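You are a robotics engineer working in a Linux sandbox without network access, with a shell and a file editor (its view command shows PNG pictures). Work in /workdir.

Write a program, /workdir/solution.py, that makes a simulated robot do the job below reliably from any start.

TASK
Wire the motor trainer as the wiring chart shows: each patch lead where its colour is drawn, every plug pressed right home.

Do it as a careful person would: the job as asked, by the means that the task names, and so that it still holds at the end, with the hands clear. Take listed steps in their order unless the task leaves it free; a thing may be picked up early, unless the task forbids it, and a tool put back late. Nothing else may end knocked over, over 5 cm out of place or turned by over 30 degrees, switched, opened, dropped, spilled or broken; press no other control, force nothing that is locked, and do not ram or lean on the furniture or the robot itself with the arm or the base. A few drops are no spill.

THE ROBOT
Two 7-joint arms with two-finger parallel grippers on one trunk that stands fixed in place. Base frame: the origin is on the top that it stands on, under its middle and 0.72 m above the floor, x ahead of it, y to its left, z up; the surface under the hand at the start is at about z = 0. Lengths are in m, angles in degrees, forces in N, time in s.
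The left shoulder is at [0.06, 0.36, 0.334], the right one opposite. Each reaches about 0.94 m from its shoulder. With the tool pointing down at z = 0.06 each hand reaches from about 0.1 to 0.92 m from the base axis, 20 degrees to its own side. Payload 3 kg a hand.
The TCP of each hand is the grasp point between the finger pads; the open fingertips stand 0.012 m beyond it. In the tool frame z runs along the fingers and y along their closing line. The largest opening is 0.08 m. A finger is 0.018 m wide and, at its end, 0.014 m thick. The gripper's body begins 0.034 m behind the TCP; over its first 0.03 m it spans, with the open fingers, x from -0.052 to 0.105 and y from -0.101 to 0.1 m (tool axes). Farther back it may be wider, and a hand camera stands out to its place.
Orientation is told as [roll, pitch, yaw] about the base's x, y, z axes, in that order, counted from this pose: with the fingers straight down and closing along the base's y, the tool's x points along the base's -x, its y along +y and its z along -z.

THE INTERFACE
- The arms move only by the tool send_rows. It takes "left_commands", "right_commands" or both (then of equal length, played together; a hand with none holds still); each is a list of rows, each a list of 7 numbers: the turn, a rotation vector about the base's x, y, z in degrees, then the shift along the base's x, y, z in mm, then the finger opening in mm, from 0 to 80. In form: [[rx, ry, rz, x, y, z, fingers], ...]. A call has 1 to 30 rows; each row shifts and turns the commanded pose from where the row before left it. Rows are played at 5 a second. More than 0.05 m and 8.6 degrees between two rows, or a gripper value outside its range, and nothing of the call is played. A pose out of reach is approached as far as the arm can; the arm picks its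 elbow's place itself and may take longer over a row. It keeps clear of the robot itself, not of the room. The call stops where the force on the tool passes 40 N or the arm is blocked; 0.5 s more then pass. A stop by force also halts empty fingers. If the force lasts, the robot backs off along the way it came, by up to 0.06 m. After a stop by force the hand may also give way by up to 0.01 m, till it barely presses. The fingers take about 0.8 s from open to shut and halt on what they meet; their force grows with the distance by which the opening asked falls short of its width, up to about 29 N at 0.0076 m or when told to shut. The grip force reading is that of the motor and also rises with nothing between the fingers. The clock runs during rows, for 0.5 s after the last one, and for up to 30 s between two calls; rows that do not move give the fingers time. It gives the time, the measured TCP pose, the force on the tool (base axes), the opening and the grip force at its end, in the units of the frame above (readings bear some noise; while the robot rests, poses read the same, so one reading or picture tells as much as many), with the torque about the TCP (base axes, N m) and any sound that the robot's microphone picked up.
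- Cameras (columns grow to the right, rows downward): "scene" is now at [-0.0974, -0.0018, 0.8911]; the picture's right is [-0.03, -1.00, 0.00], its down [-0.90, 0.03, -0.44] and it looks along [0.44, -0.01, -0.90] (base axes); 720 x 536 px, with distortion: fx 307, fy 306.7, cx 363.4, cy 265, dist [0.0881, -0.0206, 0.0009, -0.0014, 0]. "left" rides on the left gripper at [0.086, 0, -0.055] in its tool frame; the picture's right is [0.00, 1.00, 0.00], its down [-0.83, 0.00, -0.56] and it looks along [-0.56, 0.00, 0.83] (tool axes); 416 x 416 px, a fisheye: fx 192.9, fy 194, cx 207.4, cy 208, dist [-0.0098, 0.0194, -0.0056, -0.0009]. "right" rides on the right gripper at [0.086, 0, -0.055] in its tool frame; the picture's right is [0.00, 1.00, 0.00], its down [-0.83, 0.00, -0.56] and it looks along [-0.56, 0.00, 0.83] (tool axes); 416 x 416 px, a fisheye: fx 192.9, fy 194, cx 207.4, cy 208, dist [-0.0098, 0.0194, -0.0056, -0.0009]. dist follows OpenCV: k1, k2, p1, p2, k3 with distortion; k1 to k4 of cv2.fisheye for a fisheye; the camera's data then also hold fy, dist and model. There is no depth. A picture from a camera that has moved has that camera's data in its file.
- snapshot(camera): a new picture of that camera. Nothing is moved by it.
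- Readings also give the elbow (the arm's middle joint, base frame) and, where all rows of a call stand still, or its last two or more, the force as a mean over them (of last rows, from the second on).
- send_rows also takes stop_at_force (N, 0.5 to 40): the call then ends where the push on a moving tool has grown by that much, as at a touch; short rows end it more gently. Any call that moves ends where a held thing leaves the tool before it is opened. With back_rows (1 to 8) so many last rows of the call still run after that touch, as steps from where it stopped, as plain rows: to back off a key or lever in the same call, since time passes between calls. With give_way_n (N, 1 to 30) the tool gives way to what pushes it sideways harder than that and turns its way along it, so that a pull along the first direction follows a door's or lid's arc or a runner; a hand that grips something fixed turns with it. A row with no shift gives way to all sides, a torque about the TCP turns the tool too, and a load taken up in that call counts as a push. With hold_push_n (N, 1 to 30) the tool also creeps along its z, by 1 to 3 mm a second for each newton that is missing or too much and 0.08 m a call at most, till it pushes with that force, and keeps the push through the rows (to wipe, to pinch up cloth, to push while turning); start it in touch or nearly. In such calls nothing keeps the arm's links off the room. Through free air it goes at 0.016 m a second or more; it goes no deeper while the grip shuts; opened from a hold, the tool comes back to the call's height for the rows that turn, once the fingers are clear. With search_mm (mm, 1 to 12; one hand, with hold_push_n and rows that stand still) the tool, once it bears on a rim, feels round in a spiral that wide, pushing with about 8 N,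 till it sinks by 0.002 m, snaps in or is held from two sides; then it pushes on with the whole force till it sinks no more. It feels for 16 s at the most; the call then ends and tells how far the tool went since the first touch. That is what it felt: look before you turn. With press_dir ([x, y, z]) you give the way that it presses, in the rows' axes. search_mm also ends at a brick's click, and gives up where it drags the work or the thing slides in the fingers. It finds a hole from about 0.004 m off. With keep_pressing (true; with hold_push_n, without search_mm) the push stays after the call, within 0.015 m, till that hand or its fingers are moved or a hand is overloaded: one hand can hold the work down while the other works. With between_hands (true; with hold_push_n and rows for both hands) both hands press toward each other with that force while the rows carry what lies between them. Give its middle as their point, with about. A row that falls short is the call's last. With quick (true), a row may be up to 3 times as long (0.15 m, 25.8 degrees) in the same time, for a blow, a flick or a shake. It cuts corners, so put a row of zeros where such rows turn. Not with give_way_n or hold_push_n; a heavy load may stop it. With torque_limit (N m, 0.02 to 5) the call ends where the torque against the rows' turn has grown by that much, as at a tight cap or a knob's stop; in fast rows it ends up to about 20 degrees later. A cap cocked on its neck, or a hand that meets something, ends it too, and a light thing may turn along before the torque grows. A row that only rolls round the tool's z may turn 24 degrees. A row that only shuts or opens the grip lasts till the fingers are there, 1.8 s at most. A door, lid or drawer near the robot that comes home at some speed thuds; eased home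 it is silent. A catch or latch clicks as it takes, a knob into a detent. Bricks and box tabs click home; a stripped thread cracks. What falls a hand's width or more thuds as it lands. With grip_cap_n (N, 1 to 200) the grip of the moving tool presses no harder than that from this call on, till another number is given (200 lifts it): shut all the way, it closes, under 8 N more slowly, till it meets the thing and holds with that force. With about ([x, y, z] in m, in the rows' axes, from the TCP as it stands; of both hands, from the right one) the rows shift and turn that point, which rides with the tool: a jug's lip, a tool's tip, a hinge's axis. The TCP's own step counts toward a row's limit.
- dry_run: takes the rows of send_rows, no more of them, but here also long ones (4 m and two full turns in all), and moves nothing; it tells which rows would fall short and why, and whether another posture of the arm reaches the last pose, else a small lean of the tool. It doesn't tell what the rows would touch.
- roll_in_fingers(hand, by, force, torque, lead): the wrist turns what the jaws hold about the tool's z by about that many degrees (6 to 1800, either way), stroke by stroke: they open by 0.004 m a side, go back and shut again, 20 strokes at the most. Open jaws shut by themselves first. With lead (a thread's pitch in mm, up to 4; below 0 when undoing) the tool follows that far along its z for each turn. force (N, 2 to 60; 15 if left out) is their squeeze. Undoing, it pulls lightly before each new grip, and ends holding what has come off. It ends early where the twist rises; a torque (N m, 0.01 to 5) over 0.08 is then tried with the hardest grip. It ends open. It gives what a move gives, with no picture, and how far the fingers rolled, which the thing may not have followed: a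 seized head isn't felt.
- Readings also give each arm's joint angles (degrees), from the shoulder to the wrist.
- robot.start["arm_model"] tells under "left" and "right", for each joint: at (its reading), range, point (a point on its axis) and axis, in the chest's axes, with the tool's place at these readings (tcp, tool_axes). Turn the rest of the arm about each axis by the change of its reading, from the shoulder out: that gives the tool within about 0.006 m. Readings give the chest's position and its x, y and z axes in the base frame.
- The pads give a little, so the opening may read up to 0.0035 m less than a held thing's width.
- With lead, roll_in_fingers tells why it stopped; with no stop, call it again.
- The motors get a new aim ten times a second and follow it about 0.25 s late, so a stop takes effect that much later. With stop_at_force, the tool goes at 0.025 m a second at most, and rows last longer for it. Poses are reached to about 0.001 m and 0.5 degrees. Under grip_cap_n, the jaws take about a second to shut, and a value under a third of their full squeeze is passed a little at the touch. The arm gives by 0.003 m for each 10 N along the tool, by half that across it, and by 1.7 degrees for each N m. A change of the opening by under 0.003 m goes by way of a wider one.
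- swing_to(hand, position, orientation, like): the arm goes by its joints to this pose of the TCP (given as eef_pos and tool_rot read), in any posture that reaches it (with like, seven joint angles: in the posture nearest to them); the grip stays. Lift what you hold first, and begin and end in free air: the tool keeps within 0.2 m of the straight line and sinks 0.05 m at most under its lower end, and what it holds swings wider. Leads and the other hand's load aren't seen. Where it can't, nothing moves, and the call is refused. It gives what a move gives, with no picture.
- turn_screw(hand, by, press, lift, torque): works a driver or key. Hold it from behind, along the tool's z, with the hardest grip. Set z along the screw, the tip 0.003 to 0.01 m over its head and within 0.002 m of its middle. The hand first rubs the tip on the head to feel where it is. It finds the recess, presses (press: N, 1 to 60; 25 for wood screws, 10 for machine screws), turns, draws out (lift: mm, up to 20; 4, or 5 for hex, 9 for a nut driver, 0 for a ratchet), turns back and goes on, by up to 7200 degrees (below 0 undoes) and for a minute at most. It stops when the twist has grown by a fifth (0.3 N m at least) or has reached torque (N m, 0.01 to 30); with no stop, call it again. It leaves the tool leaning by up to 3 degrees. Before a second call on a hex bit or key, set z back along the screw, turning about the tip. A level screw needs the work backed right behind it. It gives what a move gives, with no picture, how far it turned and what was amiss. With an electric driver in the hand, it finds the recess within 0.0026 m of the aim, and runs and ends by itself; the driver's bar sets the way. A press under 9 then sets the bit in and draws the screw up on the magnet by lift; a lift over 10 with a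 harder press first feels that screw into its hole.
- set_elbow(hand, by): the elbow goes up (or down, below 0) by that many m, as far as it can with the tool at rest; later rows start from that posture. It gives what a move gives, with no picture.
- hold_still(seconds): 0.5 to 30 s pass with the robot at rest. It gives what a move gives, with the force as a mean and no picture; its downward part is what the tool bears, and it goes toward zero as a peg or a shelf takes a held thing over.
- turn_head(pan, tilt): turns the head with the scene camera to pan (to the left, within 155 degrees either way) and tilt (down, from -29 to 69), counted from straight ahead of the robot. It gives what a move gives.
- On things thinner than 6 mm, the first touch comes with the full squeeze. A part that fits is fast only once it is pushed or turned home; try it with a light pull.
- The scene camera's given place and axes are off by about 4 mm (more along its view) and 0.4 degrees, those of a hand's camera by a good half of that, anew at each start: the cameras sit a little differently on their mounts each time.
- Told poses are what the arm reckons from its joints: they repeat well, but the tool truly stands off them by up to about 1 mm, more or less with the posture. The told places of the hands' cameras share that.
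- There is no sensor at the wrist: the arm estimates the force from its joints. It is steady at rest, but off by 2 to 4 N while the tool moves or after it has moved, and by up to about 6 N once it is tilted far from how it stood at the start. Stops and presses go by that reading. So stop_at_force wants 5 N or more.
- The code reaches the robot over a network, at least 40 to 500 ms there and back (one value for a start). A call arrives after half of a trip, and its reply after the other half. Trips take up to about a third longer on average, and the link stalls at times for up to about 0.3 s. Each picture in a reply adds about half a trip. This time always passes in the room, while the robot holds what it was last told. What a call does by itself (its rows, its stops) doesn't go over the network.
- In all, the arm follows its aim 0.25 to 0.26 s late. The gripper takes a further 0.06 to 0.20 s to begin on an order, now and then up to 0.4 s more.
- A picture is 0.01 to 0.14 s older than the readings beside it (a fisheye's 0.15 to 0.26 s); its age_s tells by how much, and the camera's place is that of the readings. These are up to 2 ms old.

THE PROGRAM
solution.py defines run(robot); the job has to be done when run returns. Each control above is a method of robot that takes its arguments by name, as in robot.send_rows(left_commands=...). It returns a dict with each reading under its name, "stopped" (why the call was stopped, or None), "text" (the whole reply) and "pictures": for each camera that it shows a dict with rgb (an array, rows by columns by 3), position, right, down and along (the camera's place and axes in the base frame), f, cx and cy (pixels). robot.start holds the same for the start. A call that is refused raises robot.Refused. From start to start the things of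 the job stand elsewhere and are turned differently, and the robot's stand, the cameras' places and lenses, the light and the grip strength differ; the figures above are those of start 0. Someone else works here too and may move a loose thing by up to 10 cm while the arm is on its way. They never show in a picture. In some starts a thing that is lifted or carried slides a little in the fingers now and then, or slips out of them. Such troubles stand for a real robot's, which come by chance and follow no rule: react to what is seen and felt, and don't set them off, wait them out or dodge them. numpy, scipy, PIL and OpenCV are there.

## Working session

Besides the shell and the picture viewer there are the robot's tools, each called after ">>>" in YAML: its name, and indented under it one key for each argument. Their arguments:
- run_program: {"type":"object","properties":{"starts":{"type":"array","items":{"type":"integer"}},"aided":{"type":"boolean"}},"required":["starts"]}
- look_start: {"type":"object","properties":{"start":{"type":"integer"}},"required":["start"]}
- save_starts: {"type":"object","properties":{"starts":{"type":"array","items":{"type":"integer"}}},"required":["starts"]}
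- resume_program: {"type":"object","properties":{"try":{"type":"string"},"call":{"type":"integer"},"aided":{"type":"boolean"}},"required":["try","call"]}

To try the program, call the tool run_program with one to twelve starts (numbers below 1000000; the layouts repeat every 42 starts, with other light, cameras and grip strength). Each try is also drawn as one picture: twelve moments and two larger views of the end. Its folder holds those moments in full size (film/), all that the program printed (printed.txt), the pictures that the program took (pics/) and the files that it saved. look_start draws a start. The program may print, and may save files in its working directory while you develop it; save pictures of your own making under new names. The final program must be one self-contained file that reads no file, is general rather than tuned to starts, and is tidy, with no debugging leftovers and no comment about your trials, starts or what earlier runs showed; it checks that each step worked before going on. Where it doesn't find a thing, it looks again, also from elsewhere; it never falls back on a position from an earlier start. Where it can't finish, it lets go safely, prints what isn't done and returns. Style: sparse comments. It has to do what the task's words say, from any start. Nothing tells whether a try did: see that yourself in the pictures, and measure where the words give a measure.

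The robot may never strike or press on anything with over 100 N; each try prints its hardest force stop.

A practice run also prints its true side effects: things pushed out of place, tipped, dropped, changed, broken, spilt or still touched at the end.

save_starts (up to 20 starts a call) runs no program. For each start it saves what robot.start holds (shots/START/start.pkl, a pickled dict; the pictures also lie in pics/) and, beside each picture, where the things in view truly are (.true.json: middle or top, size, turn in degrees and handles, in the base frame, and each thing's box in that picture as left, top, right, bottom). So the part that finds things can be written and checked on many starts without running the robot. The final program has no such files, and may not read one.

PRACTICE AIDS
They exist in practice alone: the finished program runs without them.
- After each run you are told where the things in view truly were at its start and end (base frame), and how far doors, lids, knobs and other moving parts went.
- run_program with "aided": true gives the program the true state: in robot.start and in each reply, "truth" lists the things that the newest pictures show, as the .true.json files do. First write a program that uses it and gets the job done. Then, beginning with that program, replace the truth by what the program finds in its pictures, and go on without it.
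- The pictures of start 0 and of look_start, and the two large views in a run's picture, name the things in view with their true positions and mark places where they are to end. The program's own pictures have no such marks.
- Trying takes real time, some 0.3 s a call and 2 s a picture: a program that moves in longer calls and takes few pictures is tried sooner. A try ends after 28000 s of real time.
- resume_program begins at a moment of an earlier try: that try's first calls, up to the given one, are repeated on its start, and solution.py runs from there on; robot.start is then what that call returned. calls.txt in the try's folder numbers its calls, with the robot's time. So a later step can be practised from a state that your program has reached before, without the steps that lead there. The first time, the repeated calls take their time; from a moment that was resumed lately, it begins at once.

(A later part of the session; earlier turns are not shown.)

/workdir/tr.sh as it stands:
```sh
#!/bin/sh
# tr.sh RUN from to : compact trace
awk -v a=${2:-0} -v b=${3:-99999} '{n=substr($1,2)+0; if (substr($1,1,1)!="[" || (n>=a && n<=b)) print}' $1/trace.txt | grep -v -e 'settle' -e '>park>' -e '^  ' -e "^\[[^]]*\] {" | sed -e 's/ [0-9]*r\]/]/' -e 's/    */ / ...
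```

```bash
cd /workdir && sh tr.sh runs/039_start37 478 560 150 | grep -v settle | head -75
```

```text
[478 881s] aim_at>go_above>swing r [0.1294, -0.052, 0.0739] [0, 6, 30] F [-0.3, 0.1, 0.9] gap 0.0151 
[480 882s] snap 72 right aim_at
[481 884s] pick>line r [0.132, -0.0506, 0.0364] [0, 9, 30] F [0.5, 0.3, 0.8] gap 0.0151 
[482 885s] pick>line r [0.1308, -0.0517, 0.0145] [0, 9, 30] F [-0.2, 0.9, 0.1] gap 0.0151 
[483 887s] pick>grip r [0.1309, -0.0516, 0.0147] [0, 9, 30] F [0.6, 0.4, 0.0] gap 0.0026 
[484 888s] pick>line r [0.1331, -0.0505, 0.0548] [0, 9, 30] F [1.6, -0.5, -0.4] gap 0.0026 
[485 892s] pick>rise>line r [0.132, -0.0507, 0.4403] [0, 9, 30] F [-0.4, 0.4, -1.2] gap 0.0026 
[486 895s] hand_over>swing r [0.208, -0.0145, 0.4583] [16, 45, 54] F [0.7, 0.1, -0.2] gap 0.0026 
[486 895s] REFUSED swing_to hand_over>swing it found no way there; nothing moved {'hand': 'right', 'position': [0.2232555167804548, -0.055226676071270
[487 896s] hand_over>swing>line r [0.21, -0.0155, 0.4197] [16, 51, 54] F [0.2, 0.3, 1.0] gap 0.0026 
[488 897s] hand_over>swing>line r [0.2156, -0.0227, 0.3964] [16, 54, 54] F [-0.4, 0.9, 0.6] gap 0.0026 
[489 898s] hand_over>swing>line r [0.2222, -0.0337, 0.3905] [18, 53, 54] F [0.5, 0.0, 0.1] gap 0.0026 
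[490 899s] hand_over>swing>line r [0.2268, -0.0446, 0.4022] [20, 49, 54] F [0.1, 0.5, 1.1] gap 0.0026 
[491 900s] hand_over>swing>line r [0.2238, -0.0552, 0.4275] [22, 42, 54] F [0.0, 0.3, 0.1] gap 0.0026 
[491 900s] REFUSED swing_to hand_over>swing it found no way there; nothing moved {'hand': 'right', 'position': [0.39091714559227014, -0.06949282968661
[492 902s] hand_over>swing>line r [0.2171, -0.019, 0.3258] [36, 44, 64] F [0.1, 0.2, 0.0] gap 0.0026 
[493 904s] hand_over>swing>line r [0.2404, -0.014, 0.2614] [38, 36, 60] F [-0.1, -0.1, 1.1] gap 0.0026 
[494 905s] hand_over>swing>line r [0.2957, -0.0213, 0.2554] [35, 17, 54] F [-1.0, 1.2, 0.7] gap 0.0026 
[495 906s] hand_over>swing>line r [0.3538, -0.0356, 0.3178] [30, -9, 53] F [-1.8, 0.1, -0.2] gap 0.0026 
[496 908s] hand_over>swing>line r [0.3921, -0.0693, 0.423] [24, -39, 54] F [-1.1, -0.9, -0.8] gap 0.0026 
[497 910s] hand_over>grip l [0.2079, 0.8941, 0.4123] [-3, 4, 61] F [-1.0, 1.2, -0.8] gap 0.0257 
[498 913s] hand_over>swing l [0.387, 0.2358, 0.5103] [-33, 10, 1] F [-0.5, 2.8, -0.8] gap 0.0257 
[499 915s] hand_over>swing l [0.4219, -0.0056, 0.4923] [-43, 19, -20] F [-0.3, 2.6, -1.2] gap 0.0257 
[501 916s] snap 73 left hand_over
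[501 916s] in hand [0.0034 0.0007 0.0353] 0.7479528634249593
[501 916s] roll -135
[502 918s] hand_over>line l [0.4147, -0.0254, 0.5] [-16, 42, 26] F [-0.5, 2.1, -1.3] gap 0.0257 
[503 920s] hand_over>line l [0.4096, -0.0365, 0.4688] [-16, 42, 26] F [-0.6, 2.6, -0.6] gap 0.0257 
[504 922s] hand_over>line l [0.4049, -0.0479, 0.438] [-16, 42, 26] F [-1.5, 2.8, -1.5] gap 0.0257 
[505 923s] hand_over>grip l [0.4048, -0.0475, 0.4382] [-16, 42, 26] F [-2.8, 4.1, -1.2] gap 0.011 
[506 924s] hand_over>grip r [0.3913, -0.0692, 0.4229] [24, -39, 54] F [-0.3, 0.3, 0.4] gap 0.0216 
[507 927s] hand_over>ease>line r [0.3912, -0.1117, 0.4658] [24, -39, 54] F [-1.2, 1.0, 0.6] gap 0.0216 
[507 927s] TROUBLE no free way for the right arm
[508 934s] recover>withdraw>ease>line r [0.3909, -0.13, 0.5116] [24, -39, 54] F [-0.5, -0.7, -0.2] gap 0.0216 
[509 935s] recover>withdraw>grip r [0.391, -0.1299, 0.5115] [24, -39, 54] F [-0.6, -0.8, 0.0] gap 0.0785 
[509 935s] TROUBLE no free way for the right arm
[510 939s] recover>withdraw>grip r [0.391, -0.1299, 0.5115] [24, -39, 54] F [-0.6, -0.8, 0.0] gap 0.0785 
[510 939s] TROUBLE no free way for the right arm
[511 943s] recover>withdraw>grip r [0.391, -0.1299, 0.5115] [24, -39, 54] F [-0.7, -0.9, -0.1] gap 0.0785 
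[511 943s] TROUBLE no free way for the right arm
[512 947s] recover>withdraw>line r [0.391, -0.1299, 0.5115] [24, -39, 54] F [-0.8, -1.0, -0.3] gap 0.0785 
[513 955s] recover>withdraw r [0.2079, -0.8942, 0.4123] [3, 4, -61] F [0.2, 0.5, 1.0] gap 0.0785 
[514 960s] recover>put_down>swing l [0.3643, -0.3492, 0.438] [0, -30, -64] F [0.9, 1.7, -0.6] gap 0.011 
[515 964s] recover>put_down>line l [0.3645, -0.3493, 0.0535] [0, -30, -64] F [-0.8, 2.3, -0.4] gap 0.011 
[516 965s] recover>put_down>line l [0.3647, -0.349, 0.037] [0, -30, -64] F [-0.2, 1.9, -0.3] gap 0.011 
[517 967s] recover>put_down>let_go>grip l [0.3646, -0.349, 0.0371] [0, -30, -64] F [-0.3, 2.0, -0.4] gap 0.0199 
[518 968s] recover>put_down>let_go>ease>line l [0.3649, -0.349, 0.0625] [0, -30, -64] F [0.7, 2.7, -0.7] gap 0.0199 
[519 972s] recover>put_down>let_go>rise>ease>line l [0.3645, -0.349, 0.1407] [0, -30, -64] F [0.3, 1.9, -1.3] gap 0.0199 
[521 973s] snap 74 left recover>put_down>let_go
[522 976s] recover>withdraw>ease>line l [0.3536, -0.3267, 0.1836] [0, -30, -64] F [0.6, 2.0, -2.0] gap 0.0199 
[523 982s] recover>withdraw>rise>ease>line l [0.3536, -0.3263, 0.3009] [0, -30, -64] F [0.1, 1.9, -1.9] gap 0.0199 
[524 983s] recover>withdraw>grip l [0.3537, -0.3262, 0.3004] [0, -30, -64] F [0.0, 1.7, -1.9] gap 0.0787 
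[528 994s] choose>locate>survey>swing r [0.3267, -0.6583, 0.5529] [-1, -6, -56] F [-0.4, -0.1, -0.4] gap 0.0785 
[529 997s] choose>locate>survey>swing r [0.3967, 0.0673, 0.3912] [5, 3, -32] F [-0.2, 0.8, -0.7] gap 0.0785 
[530 999s] choose>locate>survey>swing r [0.2897, 0.2488, 0.1644] [3, 14, -31] F [0.1, 0.6, 0.3] gap 0.0785 
[532 1001s] snap 75 right choose>locate>survey
[533 1003s] choose>locate>survey>swing r [0.2514, 0.3236, 0.1646] [-11, 12, -44] F [0.1, -1.0, -0.7] gap 0.0785 
[535 1004s] snap 76 right choose>locate>survey
[535 1004s] ===== yellow
[535 1004s] yellow [(([0.2041, 0.3076, 0.0057]), ([-0.8859, -0.464 , -0.0001]), 0.78), (([0.2179, 0.2812, 0.0057]), ([-0.8846, -0.4663,  0.0024]), 0.7
[535 1004s] cost 4.864445035070712 None
[536 1007s] aim_at>go_above>grip r [0.2516, 0.3235, 0.1648] [-11, 12, -44] F [1.1, -0.7, -1.1] gap 0.0173 
[537 1010s] aim_at>go_above>swing r [0.232, 0.2999, 0.1949] [-2, 13, 10] F [0.7, 0.4, 0.0] gap 0.0173 
[538 1011s] aim_at>go_above>swing r [0.2248, 0.2851, 0.0755] [0, 12, 28] F [0.4, 0.3, 0.5] gap 0.0173 
[540 1012s] snap 77 right aim_at
[541 1013s] pick>line r [0.2271, 0.2858, 0.0369] [0, 16, 28] F [0.6, 0.2, 0.5] gap 0.0173 
[542 1015s] pick>line r [0.2249, 0.2851, 0.0148] [0, 16, 28] F [0.2, 0.1, 0.2] gap 0.0173 
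[543 1016s] pick>grip r [0.2252, 0.2847, 0.0146] [0, 16, 28] F [-0.4, -0.3, 0.5] gap 0.0106 
[544 1017s] pick>line r [0.2279, 0.2856, 0.0547] [0, 16, 28] F [0.6, 0.8, -0.4] gap 0.0106 
[545 1018s] pick>rise>line r [0.2279, 0.286, 0.1102] [0, 16, 28] F [0.6, -0.5, -0.6] gap 0.0106 
[546 1022s] put_down>swing r [0.2452, 0.2285, 0.1343] [1, 14, 40] F [0.6, 0.6, 0.3] gap 0.0106 
[547 1023s] put_down>swing r [0.1853, 0.1709, 0.1201] [0, 12, 78] F [0.8, 0.5, 0.2] gap 0.0106 
[548 1025s] put_down>line r [0.1853, 0.172, 0.0306] [0, 12, 78] F [0.4, -0.8, 0.3] gap 0.0106 
[549 1026s] put_down>line r [0.1858, 0.1718, 0.0153] [0, 12, 78] F [-0.3, -0.2, -0.3] gap 0.0106 
[550 1027s] put_down>let_go>grip r [0.1857, 0.1717, 0.0153] [0, 12, 78] F [-0.4, 0.1, 0.2] gap 0.0197 
```

```bash
cd /workdir; wc -l src/*.py dev.py; cat src/a_core.py
```

```text
   256 src/a_core.py
   480 src/b_vision.py
   259 src/c_motion.py
   904 src/d_task.py
   119 dev.py
  2018 total
"""Wires the motor trainer as its chart shows.

The plugs lie flat and have to go in upright: one hand picks a plug up by its
pin, the other takes it over by the body and presses it into its socket.
"""
from collections import Counter, namedtuple
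from contextlib import suppress
from itertools import product

import cv2
import numpy as np
from scipy.optimize import least_squares, linear_sum_assignment
from scipy.spatial.transform import Rotation

X, Y, Z = np.eye(3)
DOWN = np.diag([-1.0, 1.0, -1.0])
EYE = np.array([0.086, 0, -0.055])
HANDS = ("left", "right")
OTHER = {"left": "right", "right": "left"}

# The trainer's face, measured from its middle (x away from the robot, y to the left).
SOCKETS = {
    "+12": (0.0601, 0.0780), "0 V": (0.0221, 0.0779), "PWM": (-0.0360, 0.0777),
    "COUNT": (-0.0739, 0.0776), "V+": (0.0603, 0.0220), "GND": (0.0163, 0.0218),
    "IN": (-0.0357, 0.0216), "A": (0.0384, -0.0221), "B": (-0.0095, -0.0222),
    "M1": (0.0167, -0.0841), "M2": (-0.0272, -0.0843), "ENC": (-0.0712, -0.0845),
}
NAMES = list(SOCKETS)
LAYOUT = np.array(list(SOCKETS.values()))
SOCKET_TOP, RING_TOP = 0.035, 0.0365
TRAINER_HALF = np.array([0.098, 0.129, 0.035])
ROTOR = np.array([0.050, -0.092])

# The chart repeats the face, enlarged, on a leaning board.
CHART_LEAN, CHART_SCALE, CHART_MIDDLE, CHART_HEIGHT, CHART_WIDTH = 30.0, 1.4, 0.139, 0.303, 0.424

# Hue and saturation of the leads' colours, with the trainer's face taken as white.
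HUES = {"red": (0, 0.66), "orange": (22, 0.68), "yellow": (47, 0.64), "green": (137, 0.52), "blue": (-137, 0.58)}
COLOURS = [*HUES, "black"]

# A plug, measured from the front face of its body.
PIN, BODY, CONE, RADIUS = 0.017, 0.028, 0.008, 0.0055
PIN_FELT, CORD = 0.016, 0.27


class Trouble(Exception):
    """A step did not work out."""


def unit(v):
    v = np.asarray(v, float)
    return v / (np.linalg.norm(v, axis=-1, keepdims=True) + 1e-12)


def norm(v):
    return np.linalg.norm(v, axis=-1)


def turn(axis, degrees):
    return Rotation.from_rotvec(unit(axis) * np.radians(degrees)).as_matrix()


def frame(z, x):
    z = unit(z)
    x = unit(x - z * (x @ z))
    return np.array([x, np.cross(z, x), z]).T


def from_rpy(angles):
    return Rotation.from_euler("xyz", angles, degrees=True).as_matrix() @ DOWN


def angle_between(A, B):
    trace = np.einsum("...ij,...ij->...", A, B)
    return np.degrees(np.arccos(np.clip((trace - 1) / 2, -1, 1)))


def heading(degrees):
    return turn(Z, degrees) @ X


def box_distance(P, low, high):
    d = np.maximum(np.asarray(low) - P, P - np.asarray(high))
    return norm(np.maximum(d, 0)) + np.minimum(d.max(-1), 0)


def post_distance(P, xy, top):
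    return np.hypot(norm(P[..., :2] - xy), np.maximum(P[..., 2] - top, 0))


def hand_spheres(gap):
    """Spheres (x, y, z, radius) that fill the gripper, in the tool frame."""
    s = [(x, y, -0.047, 0.013) for x in (-0.008, 0.008) for y in np.linspace(-0.088, 0.088, 11)]
    s += [(0, y, -0.075, 0.031) for y in np.linspace(-0.072, 0.072, 5)]
    s += [(-0.038, y, z, 0.015) for y in (-0.008, 0.008) for z in (-0.053, -0.078)]
    s += [(*EYE, 0.021), (0.06, 0, -0.085, 0.014)]
    s += [(0, 0, -0.13, 0.047), (0, 0.055, -0.135, 0.027), (0, -0.055, -0.135, 0.027)]
    for side in (-1, 1):
        s += [(x, side * (gap / 2 + 0.017), -0.026, 0.009) for x in (-0.003, 0.003)]
        s += [(x, side * (gap / 2 + 0.011), -0.011, 0.007) for x in (-0.003, 0.003)]
        s += [(x, side * (gap / 2 + y), z, 0.004)
              for x in (-0.005, 0.005) for y in (0.004, 0.010) for z in (0.0, 0.008)]
    return np.array(s)


class Arm:
    """Kinematics of one arm, for many postures at once."""

    def __init__(self, start, hand):
        model = start["arm_model"][hand]
        chest = np.array(start["chest position"])
        axes = np.array(start["chest axes"])
        self.q0 = np.radians(model["at"])
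        self.limits = np.radians(model["range"])
        self.mid = self.limits.mean(1)
        self.half = self.limits[:, 1] - self.mid
        self.points = np.array(model["point"]) @ axes + chest
        self.axes = unit(np.array(model["axis"]) @ axes)
        self.tcp = np.array(model["tcp"]) @ axes + chest
        self.tool = (np.array(model["tool_axes"]) @ axes).T
        self.cross = np.array([np.cross(np.eye(3), a) for a in self.axes])
        self.inward = -np.sign(self.points[0, 1])
        self.seeds = np.radians([[q1, q2, q3, 140, q5, 40, 0]
                                 for q1, q2, q3 in ((25, 10, 20), (-25, 35, 75))
                                 for q5 in (-70, 10, 100)])

    def fk(self, Q):
        n = len(Q)
        R, t = np.tile(np.eye(3), (n, 1, 1)), np.zeros((n, 3))
        points, axes = np.empty((n, 7, 3)), np.empty((n, 7, 3))
        for i, K in enumerate(self.cross):
            points[:, i] = R @ self.points[i] + t
            axes[:, i] = R @ self.axes[i]
            d = (Q[:, i] - self.q0[i])[:, None, None]
            R = R @ (np.eye(3) + np.sin(d) * K + (1 - np.cos(d)) * (K @ K))
            t = points[:, i] - R @ self.points[i]
        return R @ self.tcp + t, R @ self.tool, points, axes

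    def ik(self, p, R, Q, steps=24, relax=True):
        """Postures for poses (p, R) from seeds Q, and their margin to the joint limits in degrees."""
        Q = np.array(Q, float)
        for step in range(steps):
            tcp, tool, points, axes = self.fk(Q)
            z = tool[:, :, 2]
            error = np.hstack([p - tcp, 0.3 * (R[:, :, 2] - z)])
            J = np.concatenate([np.cross(axes, tcp[:, None] - points),
                                0.3 * np.cross(axes, z[:, None])], 2)[:, :6]
            drift = np.zeros((len(Q), 6))
            if relax and step < steps - 5:
                u = ((Q - self.mid) / self.half)[:, :6]
                drift = -0.8 * u ** 7 - 0.25 * u * [1, 0.3, 1, 0, 0.3, 0]
            rest = error - np.einsum("nij,ni->nj", J, drift)
            G = np.swapaxes(J, 1, 2) @ J + 1e-4 * np.eye(6)
            dq = drift + (J @ np.linalg.solve(G, rest[..., None]))[..., 0]
            dq *= np.minimum(1, 0.4 / (np.abs(dq).max(1, keepdims=True) + 1e-9))
            Q[:, :6] = np.clip(Q[:, :6] + dq, *self.limits[:6].T)
        tcp, tool, _, axes = self.fk(Q)
        have, want = tool[:, :, 0], R[:, :, 0]
        roll = np.arctan2((np.cross(have, want) * axes[:, 6]).sum(1), (have * want).sum(1))
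        Q[:, 6] = (Q[:, 6] + roll - self.mid[6] + np.pi) % (2 * np.pi) - np.pi + self.mid[6]
        margin = np.degrees((self.half - np.abs(Q - self.mid)).min(1))
        missed = norm(p - tcp) + 0.3 * norm(R[:, :, 2] - tool[:, :, 2]) > 0.002
        return Q, np.where(missed, -90.0, margin)

    def spheres(self, Q, gap):
        """Centres and radii of spheres round the gripper and then round the links."""
        tcp, tool, points, axes = self.fk(Q)
        hand = hand_spheres(gap)
        shoulder, elbow, wrist = points[:, 1], points[:, 3], points[:, 5]
        upper, z = unit(points[:, 2] - shoulder), tool[:, :, 2]
        fore = axes[:, 4] * np.sign(((wrist - elbow) * axes[:, 4]).sum(1))[:, None]
        a, b, c = (self.inward * axes[:, i] for i in (1, 3, 5))
        links = [(tcp - 0.18 * z, 0.05), (tcp - 0.24 * z, 0.047), (wrist, 0.055), (wrist + 0.075 * c, 0.054),
                 (wrist - 0.08 * fore + 0.08 * c, 0.04), (wrist - 0.16 * fore + 0.05 * c, 0.05),
                 (wrist - 0.24 * fore, 0.06), (wrist - 0.31 * fore, 0.06), (elbow + 0.055 * b, 0.068),
                 (elbow - 0.05 * b, 0.06), (shoulder + 0.19 * upper, 0.065), (shoulder + 0.1 * upper, 0.067),
                 (shoulder + 0.082 * a + 0.01 * Z, 0.068), (shoulder - 0.07 * a, 0.065)]
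        centres = np.concatenate([tcp[:, None] + hand[:, :3] @ np.swapaxes(tool, 1, 2),
                                  np.stack([centre for centre, _ in links], 1)], 1)
        return centres, np.r_[hand[:, 3], [radius for _, radius in links]]

    def awkwardness(self, Q):
        tcp, _, points, axes = self.fk(Q)
        J = np.concatenate([np.cross(axes, tcp[:, None] - points), 0.3 * axes], 2)
        weakest = np.sqrt(np.abs(np.linalg.eigvalsh(np.swapaxes(J, 1, 2) @ J)[:, 0]))
        margin = np.degrees(self.half - np.abs(Q - self.mid))
        tight = (np.maximum(1 - margin / [30, 30, 30, 18, 30, 35, 25], 0) ** 2).sum(1)
        twisted = np.maximum(np.abs(Q[:, 2]) - 0.5, 0)
        return 2 * tight + np.maximum(1 - weakest / 0.05, 0) * 2 + np.maximum(0.55 - points[:, 3, 2], 0) * 5 + twisted


N_HAND = len(hand_spheres(0))
FINGERS = np.arange(N_HAND) >= N_HAND - 24
MARKS = [0, 10, 31]


class Room:
    """What stands in the arms' way."""

    def __init__(self, bases):
        self.bases = bases
        self.trainer = None
        self.chart = None
        self.filled = {}

    def on_trainer(self, xy, z=SOCKET_TOP):
        xy = np.asarray(xy, float)
        flat = np.concatenate([xy, np.zeros_like(xy[..., :1])], -1)
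        return flat @ turn(Z, self.trainer[2]).T + [*self.trainer[:2], z]

    def socket(self, name):
        return self.on_trainer(SOCKETS[name])

    def in_trainer_frame(self, P):
        return (P - [*self.trainer[:2], 0]) @ turn(Z, self.trainer[2])

    def trainer_distance(self, P):
        return box_distance(self.in_trainer_frame(P), -TRAINER_HALF, TRAINER_HALF)

    def on_bench(self, P):
        """Whether these points lie well inside the part of the bench that belongs to the job."""
        x, y, _ = self.in_trainer_frame(P).T
        return (P[:, 0] > 0.12).all() and (x < 0.185).all() and (np.abs(y + 0.02) < 0.4).all()

    def chart_frame(self):
        """The middle of the chart's foot, and its axes: up the face, to the left, out of the face."""
        return np.array([*self.chart[:2], 0]), turn(Z, self.chart[2]) @ turn(Y, CHART_LEAN - 90)

    def chart_distance(self, P):
        foot, axes = self.chart_frame()
        half = CHART_WIDTH / 2
        return box_distance((P - foot) @ axes, (-0.01, -half, -0.2), (CHART_HEIGHT, half, 0))

    def reserve(self, P):
        """Distance from what needs a wider berth: the chart, and the zones that the robot keeps round its bases."""
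        zones = [post_distance(P, base[:2], 0.13) - 0.108 for base in self.bases]
        return np.min(zones + ([] if self.chart is None else [self.chart_distance(P) - 0.008]), 0)

    def distance(self, P, skip=None):
        """Distance from the wall, the next workplace, the robot's column and bases, and the work itself."""
        bench = P - (0.33, 0.1, 0) if self.trainer is None else self.in_trainer_frame(P)
        d = np.minimum(0.355 - bench[..., 0], box_distance(bench, (-0.215, -2, -1), (1, -0.47, 0.17)))
        d = np.minimum(d, box_distance(bench, (0.135, -2, -1), (1, -0.47, 0.32)))
        d = np.minimum(d, box_distance(P, (-0.06, -0.04, 0), (0.062, 0.04, 0.16)))
        d = np.minimum(d, box_distance(P, (-0.15, -0.035, 0), (0.03, 0.035, 1.0)))
        for base in self.bases:
            d = np.minimum(d, post_distance(P, base[:2], 0.26) - 0.072)
        if self.chart is not None:
            d = np.minimum(d, self.chart_distance(P))
        if self.trainer is not None:
            d = np.minimum(d, self.trainer_distance(P))
            d = np.minimum(d, post_distance(P, self.on_trainer(ROTOR)[:2], 0.042) - 0.018)
            for name in self.filled:
                if name != skip:
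                    d = np.minimum(d, post_distance(P, self.socket(name)[:2], SOCKET_TOP + 0.032) - RADIUS)
        return d
```

```bash
cd /workdir; cat src/c_motion.py
```

```text
class Mover:
    """Plans and plays the arms' moves and keeps the latest readings."""

    def __init__(self, robot):
        self.robot = robot
        self.now = robot.start
        self.arms = {h: Arm(robot.start, h) for h in HANDS}
        self.room = Room([arm.points[0] for arm in self.arms.values()])
        self.opening = {h: min(self.gap(h), 0.079) for h in HANDS}
        self.aim = {h: self.pose(h) for h in HANDS}
        self.barred = {h: [] for h in HANDS}
        self.routes = {}
        self.jolted = False
        self.rng = np.random.default_rng(0)

    def pose(self, hand):
        return np.array(self.now[hand + "_eef_pos"]), from_rpy(self.now[hand + "_tool_rot"])

    def joints(self, hand):
        return np.radians(self.now[hand + "_joint angles"])

    def gap(self, hand):
        return self.now[hand + "_finger_gap"]

    def force(self, hand):
        return np.array(self.now.get(hand + "_mean force", self.now[hand + "_ft_force"]))

    def take_in(self, reply):
        self.now = reply
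        self.listen(reply)

    def listen(self, reply):
        self.jolted |= any("heard" in line and "pop" in line for line in reply["text"].splitlines())

    def clearance(self, hand, Q, gap=None, other=None, meeting=False, skip=None):
        """Free space round the arm at postures Q. The fingers count with 1 cm more than they have."""
        gap = self.opening[hand] if gap is None else gap
        P, r = self.arms[hand].spheres(Q, gap)
        d = np.minimum(self.room.distance(P[:, :-2], skip), P[:, :-2, 2]) - r[:-2]
        d[:, :N_HAND] += 0.01 * FINGERS
        d[:, N_HAND:] -= 0.008
        d = np.minimum(d, self.room.reserve(P[:, :-2]) - r[:-2])
        own = norm(P[:, :N_HAND + 2, None] - P[:, None, -4:]) - r[:N_HAND + 2, None] - r[-4:] - 0.008
        free = np.minimum(d.min(1), own.min((1, 2)))
        for marks in self.barred[hand]:
            free = np.where(norm(P[:, MARKS] - marks).max(1) < 0.018, np.minimum(free, 0), free)
        if other is False:
            return free
        other = self.joints(OTHER[hand]) if other is None else other
        P2, r2 = self.arms[OTHER[hand]].spheres(np.atleast_2d(other), self.opening[OTHER[hand]])
        square = (P * P).sum(2)[:, :, None] + (P2 * P2).sum(2)[:, None] - 2 * P @ np.swapaxes(P2, 1, 2)
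        between = np.sqrt(np.abs(square)) - r[:, None] - r2 - 0.016
        if meeting:
            between[:, :N_HAND, :N_HAND] = 1
        return np.minimum(free, between.min((1, 2)))

    def postures(self, hand, poses, near=None, **around):
        """The best posture for each pose, with its cost (infinite where there is none)."""
        arm = self.arms[hand]
        near = self.joints(hand) if near is None else near
        seeds = np.vstack([near, arm.seeds])
        n, k = len(poses), len(seeds)
        p = np.repeat([pose[0] for pose in poses], k, 0)
        R = np.repeat([pose[1] for pose in poses], k, 0)
        Q, margin = arm.ik(p, R, np.tile(seeds, (n, 1)))
        cost = np.full(n * k, np.inf)
        ok = np.flatnonzero((margin > 3) & (np.abs(Q[:, 2]) < 1.7))
        if len(ok):
            free = self.clearance(hand, Q[ok], **around)
            ease = arm.awkwardness(Q[ok]) + 0.15 * norm(Q[ok] - near) + np.maximum(0.02 - free, 0) * 60
            cost[ok] = np.where(free > 0.003, ease, np.inf)
        best = cost.reshape(n, k).argmin(1) + k * np.arange(n)
        return Q[best], cost[best]

    def follow(self, hand, q, p, R):
        """The posture that a short straight move from q to (p, R) ends in, or None."""
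        Q, margin = self.arms[hand].ik(p[None], R[None], q[None], steps=10, relax=False)
        return Q[0] if margin[0] > 2 and np.abs(Q[0] - q).max() < 1.3 else None

    def trace(self, hand, q, poses):
        """The postures that straight moves from q lead to, pose after pose, or None."""
        path = [q]
        for pose in poses:
            path.append(self.follow(hand, path[-1], *pose))
            if path[-1] is None:
                return None

    def lead_in(self, hand, poses, near, **around):
        """A posture at the first pose from which straight moves lead freely through the others, or None."""
        (q,), (cost,) = self.postures(hand, poses[:1], near, **around)
        path = self.trace(hand, q, poses[1:]) if np.isfinite(cost) else None
        return q if path is not None and self.clearance(hand, path, **around).min() > 0.003 else None

    def way_is_free(self, hand, by, twist=0):
        """Whether the arm can make a straight move without coming nearer to things than is safe."""
        p, R = self.aim[hand]
        path = self.trace(hand, self.joints(hand), [(p + t * by, R @ turn(Z, t * twist)) for t in (0.25, 0.5, 0.75, 1)])
        if path is None:
            return False
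        free = self.clearance(hand, path)
        return free.min() > min(free[0] - 0.002, 0.008)

    def rise(self, hand, height, gently=False):
        """Goes up to a height, or as near to it as the arm can. A cramped arm stretches out on the way."""
        p = self.aim[hand][0]
        outward = unit(unit((p - self.arms[hand].points[1]) * [1, 1, 0]) + X)
        for up, out in product(np.arange(height - p[2], 0.005, -0.04), (0, 0.25, 0.5)):
            by = up * (Z + out * outward)
            if self.way_is_free(hand, by):
                return self.ease(hand, by) if gently else self.shift(hand, by, step=0.03)

    def route(self, hand, goal, floor=0.0, anchor=None, reach=CORD, **around):
        """Postures to swing through, keeping the TCP over `floor` and within `reach` of `anchor`."""
        arm, start = self.arms[hand], self.joints(hand)
        t = np.linspace(0, 1, 13)[:, None]
        fade = np.clip(1 - 3 * t[:, 0], 0, 1)
        lack = 0.015 - np.minimum(self.clearance(hand, np.array([start, goal]), **around) - 0.004, 0.015)
        ends = arm.fk(np.array([start, goal]))[0]
        low = np.minimum(ends[:, 2] - 0.005, floor)
        far = None if anchor is None else np.maximum(norm(ends - anchor) + 0.003, reach).max()

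        def passable(A, B, first=False, last=False):
            A, B = np.broadcast_arrays(np.atleast_2d(A), np.atleast_2d(B))
            Q = A[:, None] * (1 - t) + B[:, None] * t
            tcp = arm.fk(Q.reshape(-1, 7))[0].reshape(len(A), len(t), 3)
            straight = tcp[:, :1] * (1 - t) + tcp[:, -1:] * t
            lowest = np.minimum(low[0] if first else floor, low[1] if last else floor)
            ok = tcp[..., 2].min(1) >= np.maximum(lowest, straight[..., 2].min(1) - 0.04)
            ok &= norm(tcp - straight).max(1) < 0.17
            if self.room.filled:
                funnels = ends[:, 2] - 0.005 + np.maximum(norm((tcp[:, :, None] - ends)[..., :2]) - 0.04, 0)
                among_cords = tcp[..., 2] < np.minimum(funnels.min(2), max(floor, 0.115))
                ok &= ~(among_cords & (self.room.trainer_distance(tcp * [1, 1, 0]) < 0.08)).any(1)
            if far is not None:
                ok &= norm(tcp - anchor).max(1) <= far
            if ok.any():
                free = self.clearance(hand, Q[ok].reshape(-1, 7), **around).reshape(-1, len(t))
                ok[ok] = (free >= 0.015 - first * fade * lack[0] - last * fade[::-1] * lack[1]).all(1)
            return ok

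        key = (hand, *np.round(np.r_[start, goal], 1))
        for vias in ([], self.routes.get(key, [])):
            if all(passable(a, b, a is start, b is goal)[0] for a, b in zip([start, *vias], [*vias, goal])):
                return [*vias, goal]
        for spread, bow in ((0.04, 0), (0.08, 0), (0.12, 0), (0.06, 1), (0.04, 0), (0.16, 0), (0.12, 0.6), (0.2, 0)):
            share = np.clip(self.rng.uniform(-0.15, 1.15, (70, 1)), 0, 1)
            Q = start * (1 - share) + goal * share
            p = (1 - bow) * (ends[0] * (1 - share) + ends[1] * share) + bow * arm.fk(Q)[0]
            p = p + self.rng.normal(size=p.shape) * spread * 0.6 + Z * spread * (1 if far is None else 0.3)
            p[::2, 2] = np.maximum(p[::2, 2], floor + 0.025)
            vias, margin = arm.ik(p, arm.fk(Q)[1], Q, steps=12, relax=False)
            vias = vias[margin > 5]
            if not len(vias):
                continue
            A, B = vias[passable(start, vias, first=True)], vias[passable(vias, goal, last=True)]
            hop = norm(A[:, None] - B)
            length = norm(A - start)[:, None] + hop + (hop > 0) + norm(B - goal)
            i, j = np.unravel_index(np.argsort(length, None)[:60], length.shape)
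            for k in np.flatnonzero(passable(A[i], B[j]))[:1] if len(i) else ():
                self.routes[key] = [A[i[k]]] if hop[i[k], j[k]] == 0 else [A[i[k]], B[j[k]]]
                return [*self.routes[key], goal]
        return None

    def hop(self, hand, q):
        """Swings to a posture. Where the robot declines, the hand is led along the same way by rows."""
        start = self.joints(hand)
        points, tools = self.arms[hand].fk(start + np.linspace(0.2, 1, 5)[:, None] * (q - start))[:2]
        angles = Rotation.from_matrix(tools[-1] @ DOWN).as_euler("xyz", degrees=True)
        try:
            self.take_in(self.robot.swing_to(hand=hand, position=points[-1].tolist(), orientation=angles.tolist(),
                                             like=np.degrees(q).tolist()))
        except self.robot.Refused:
            for p, R in zip(points, tools):
                self.line(hand, p, R)
        self.aim[hand] = (points[-1], tools[-1])
        self.check_arrival(hand)

    def swing(self, hand, goal, **limits):
        path = self.route(hand, goal, **limits) or self.route(hand, goal, **limits)
        if path is None:
            raise Trouble(f"no free way for the {hand} arm")
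        for q in path:
            self.hop(hand, q)

    def check_arrival(self, hand, slack=0.006):
        """A pose that the arm did not reach is kept out of later plans."""
        (p, R), (aim_p, aim_R) = self.pose(hand), self.aim[hand]
        if self.now["stopped"] or norm(p - aim_p) > slack or angle_between(R, aim_R) > 3:
            self.aim[hand] = (p, R)
            self.jolted |= bool(self.now["stopped"])
            self.barred[hand].append(aim_p + hand_spheres(0)[MARKS, :3] @ aim_R.T)
            raise Trouble(f"the {hand} arm did not get where it was sent")

    def send(self, hand, rows, **options):
        rows = [[float(v) for v in row] for row in rows]
        try:
            self.take_in(self.robot.send_rows(**{hand + "_commands": rows}, **options))
        except self.robot.Refused as refusal:
            raise Trouble(str(refusal))
        self.opening[hand] = rows[-1][6] / 1000
        return self.now["stopped"]

    def play(self, hand, poses, gap, step, rest=0, **options):
        """Moves straight from pose to pose without stopping at them."""
        rows, gap = [], 1000 * (self.opening[hand] if gap is None else gap)
        for (p0, R0), (p, R) in zip([self.aim[hand], *poses], poses):
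            spin = Rotation.from_matrix(R @ R0.T).as_rotvec(degrees=True)
            n = int(np.ceil(max(norm(p - p0) / step, norm(spin) / 7, 1)))
            rows += [[*spin / n, *(p - p0) * 1000 / n, gap]] * n
        rows += [[0] * 6 + [gap]] * rest
        for i in range(0, len(rows), 30):
            if self.send(hand, rows[i:i + 30], **options):
                break
        self.aim[hand] = poses[-1]

    def line(self, hand, p, R=None, gap=None, step=0.025, **options):
        """Moves straight. With a force stop among the options, tells whether it touched."""
        p0, R = self.aim[hand][0], self.aim[hand][1] if R is None else R
        self.play(hand, [(p, R)], gap, step, **options)
        if "stop_at_force" in options and self.now["stopped"]:
            way = unit(p - p0)
            self.aim[hand] = (p0 + way * ((self.pose(hand)[0] - p0) @ way), R)
            return True
        self.check_arrival(hand, 0.012 if "stop_at_force" in options else 0.006)
        return False

    def through(self, hand, poses, step):
        self.play(hand, poses, None, step)
        self.check_arrival(hand)

    def shift(self, hand, by, **options):
        return self.line(hand, self.aim[hand][0] + by, **options)

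    def ease(self, hand, by):
        """Draws an empty hand away slowly. A cord that holds it back is given slack and twisted off the finger."""
        (start, R), calm, twisted = self.aim[hand], self.force(hand), 0
        for twist in (0, 70, -70, 140, -140, None):
            stopped = self.line(hand, start + by, stop_at_force=9)
            if not stopped and min(norm(self.force(hand)), norm(self.force(hand) - calm)) < 7.5:
                return
            self.jolted |= twist is None or norm(self.force(hand) - calm) > 9
            slack = max((self.pose(hand)[0] - start) @ unit(by) - 0.025, 0)
            self.play(hand, [(start + slack * unit(by), self.aim[hand][1])], None, 0.01, stop_at_force=20)
            if twist and self.way_is_free(hand, np.zeros(3), twist - twisted):
                poses = [(self.aim[hand][0], R @ turn(Z, angle)) for angle in np.linspace(twisted, twist, 4)[1:]]
                self.play(hand, poses, None, 0.01)
                twisted = twist
            self.aim[hand] = self.pose(hand)
        raise Trouble(f"something holds the {hand} hand back")

    def settle(self, hand):
        self.send(hand, [[0] * 6 + [1000 * self.opening[hand]]])

    def grip(self, hand, gap, **options):
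        self.send(hand, [[0] * 6 + [1000 * gap]] * 2, **options)
        return self.gap(hand)
```

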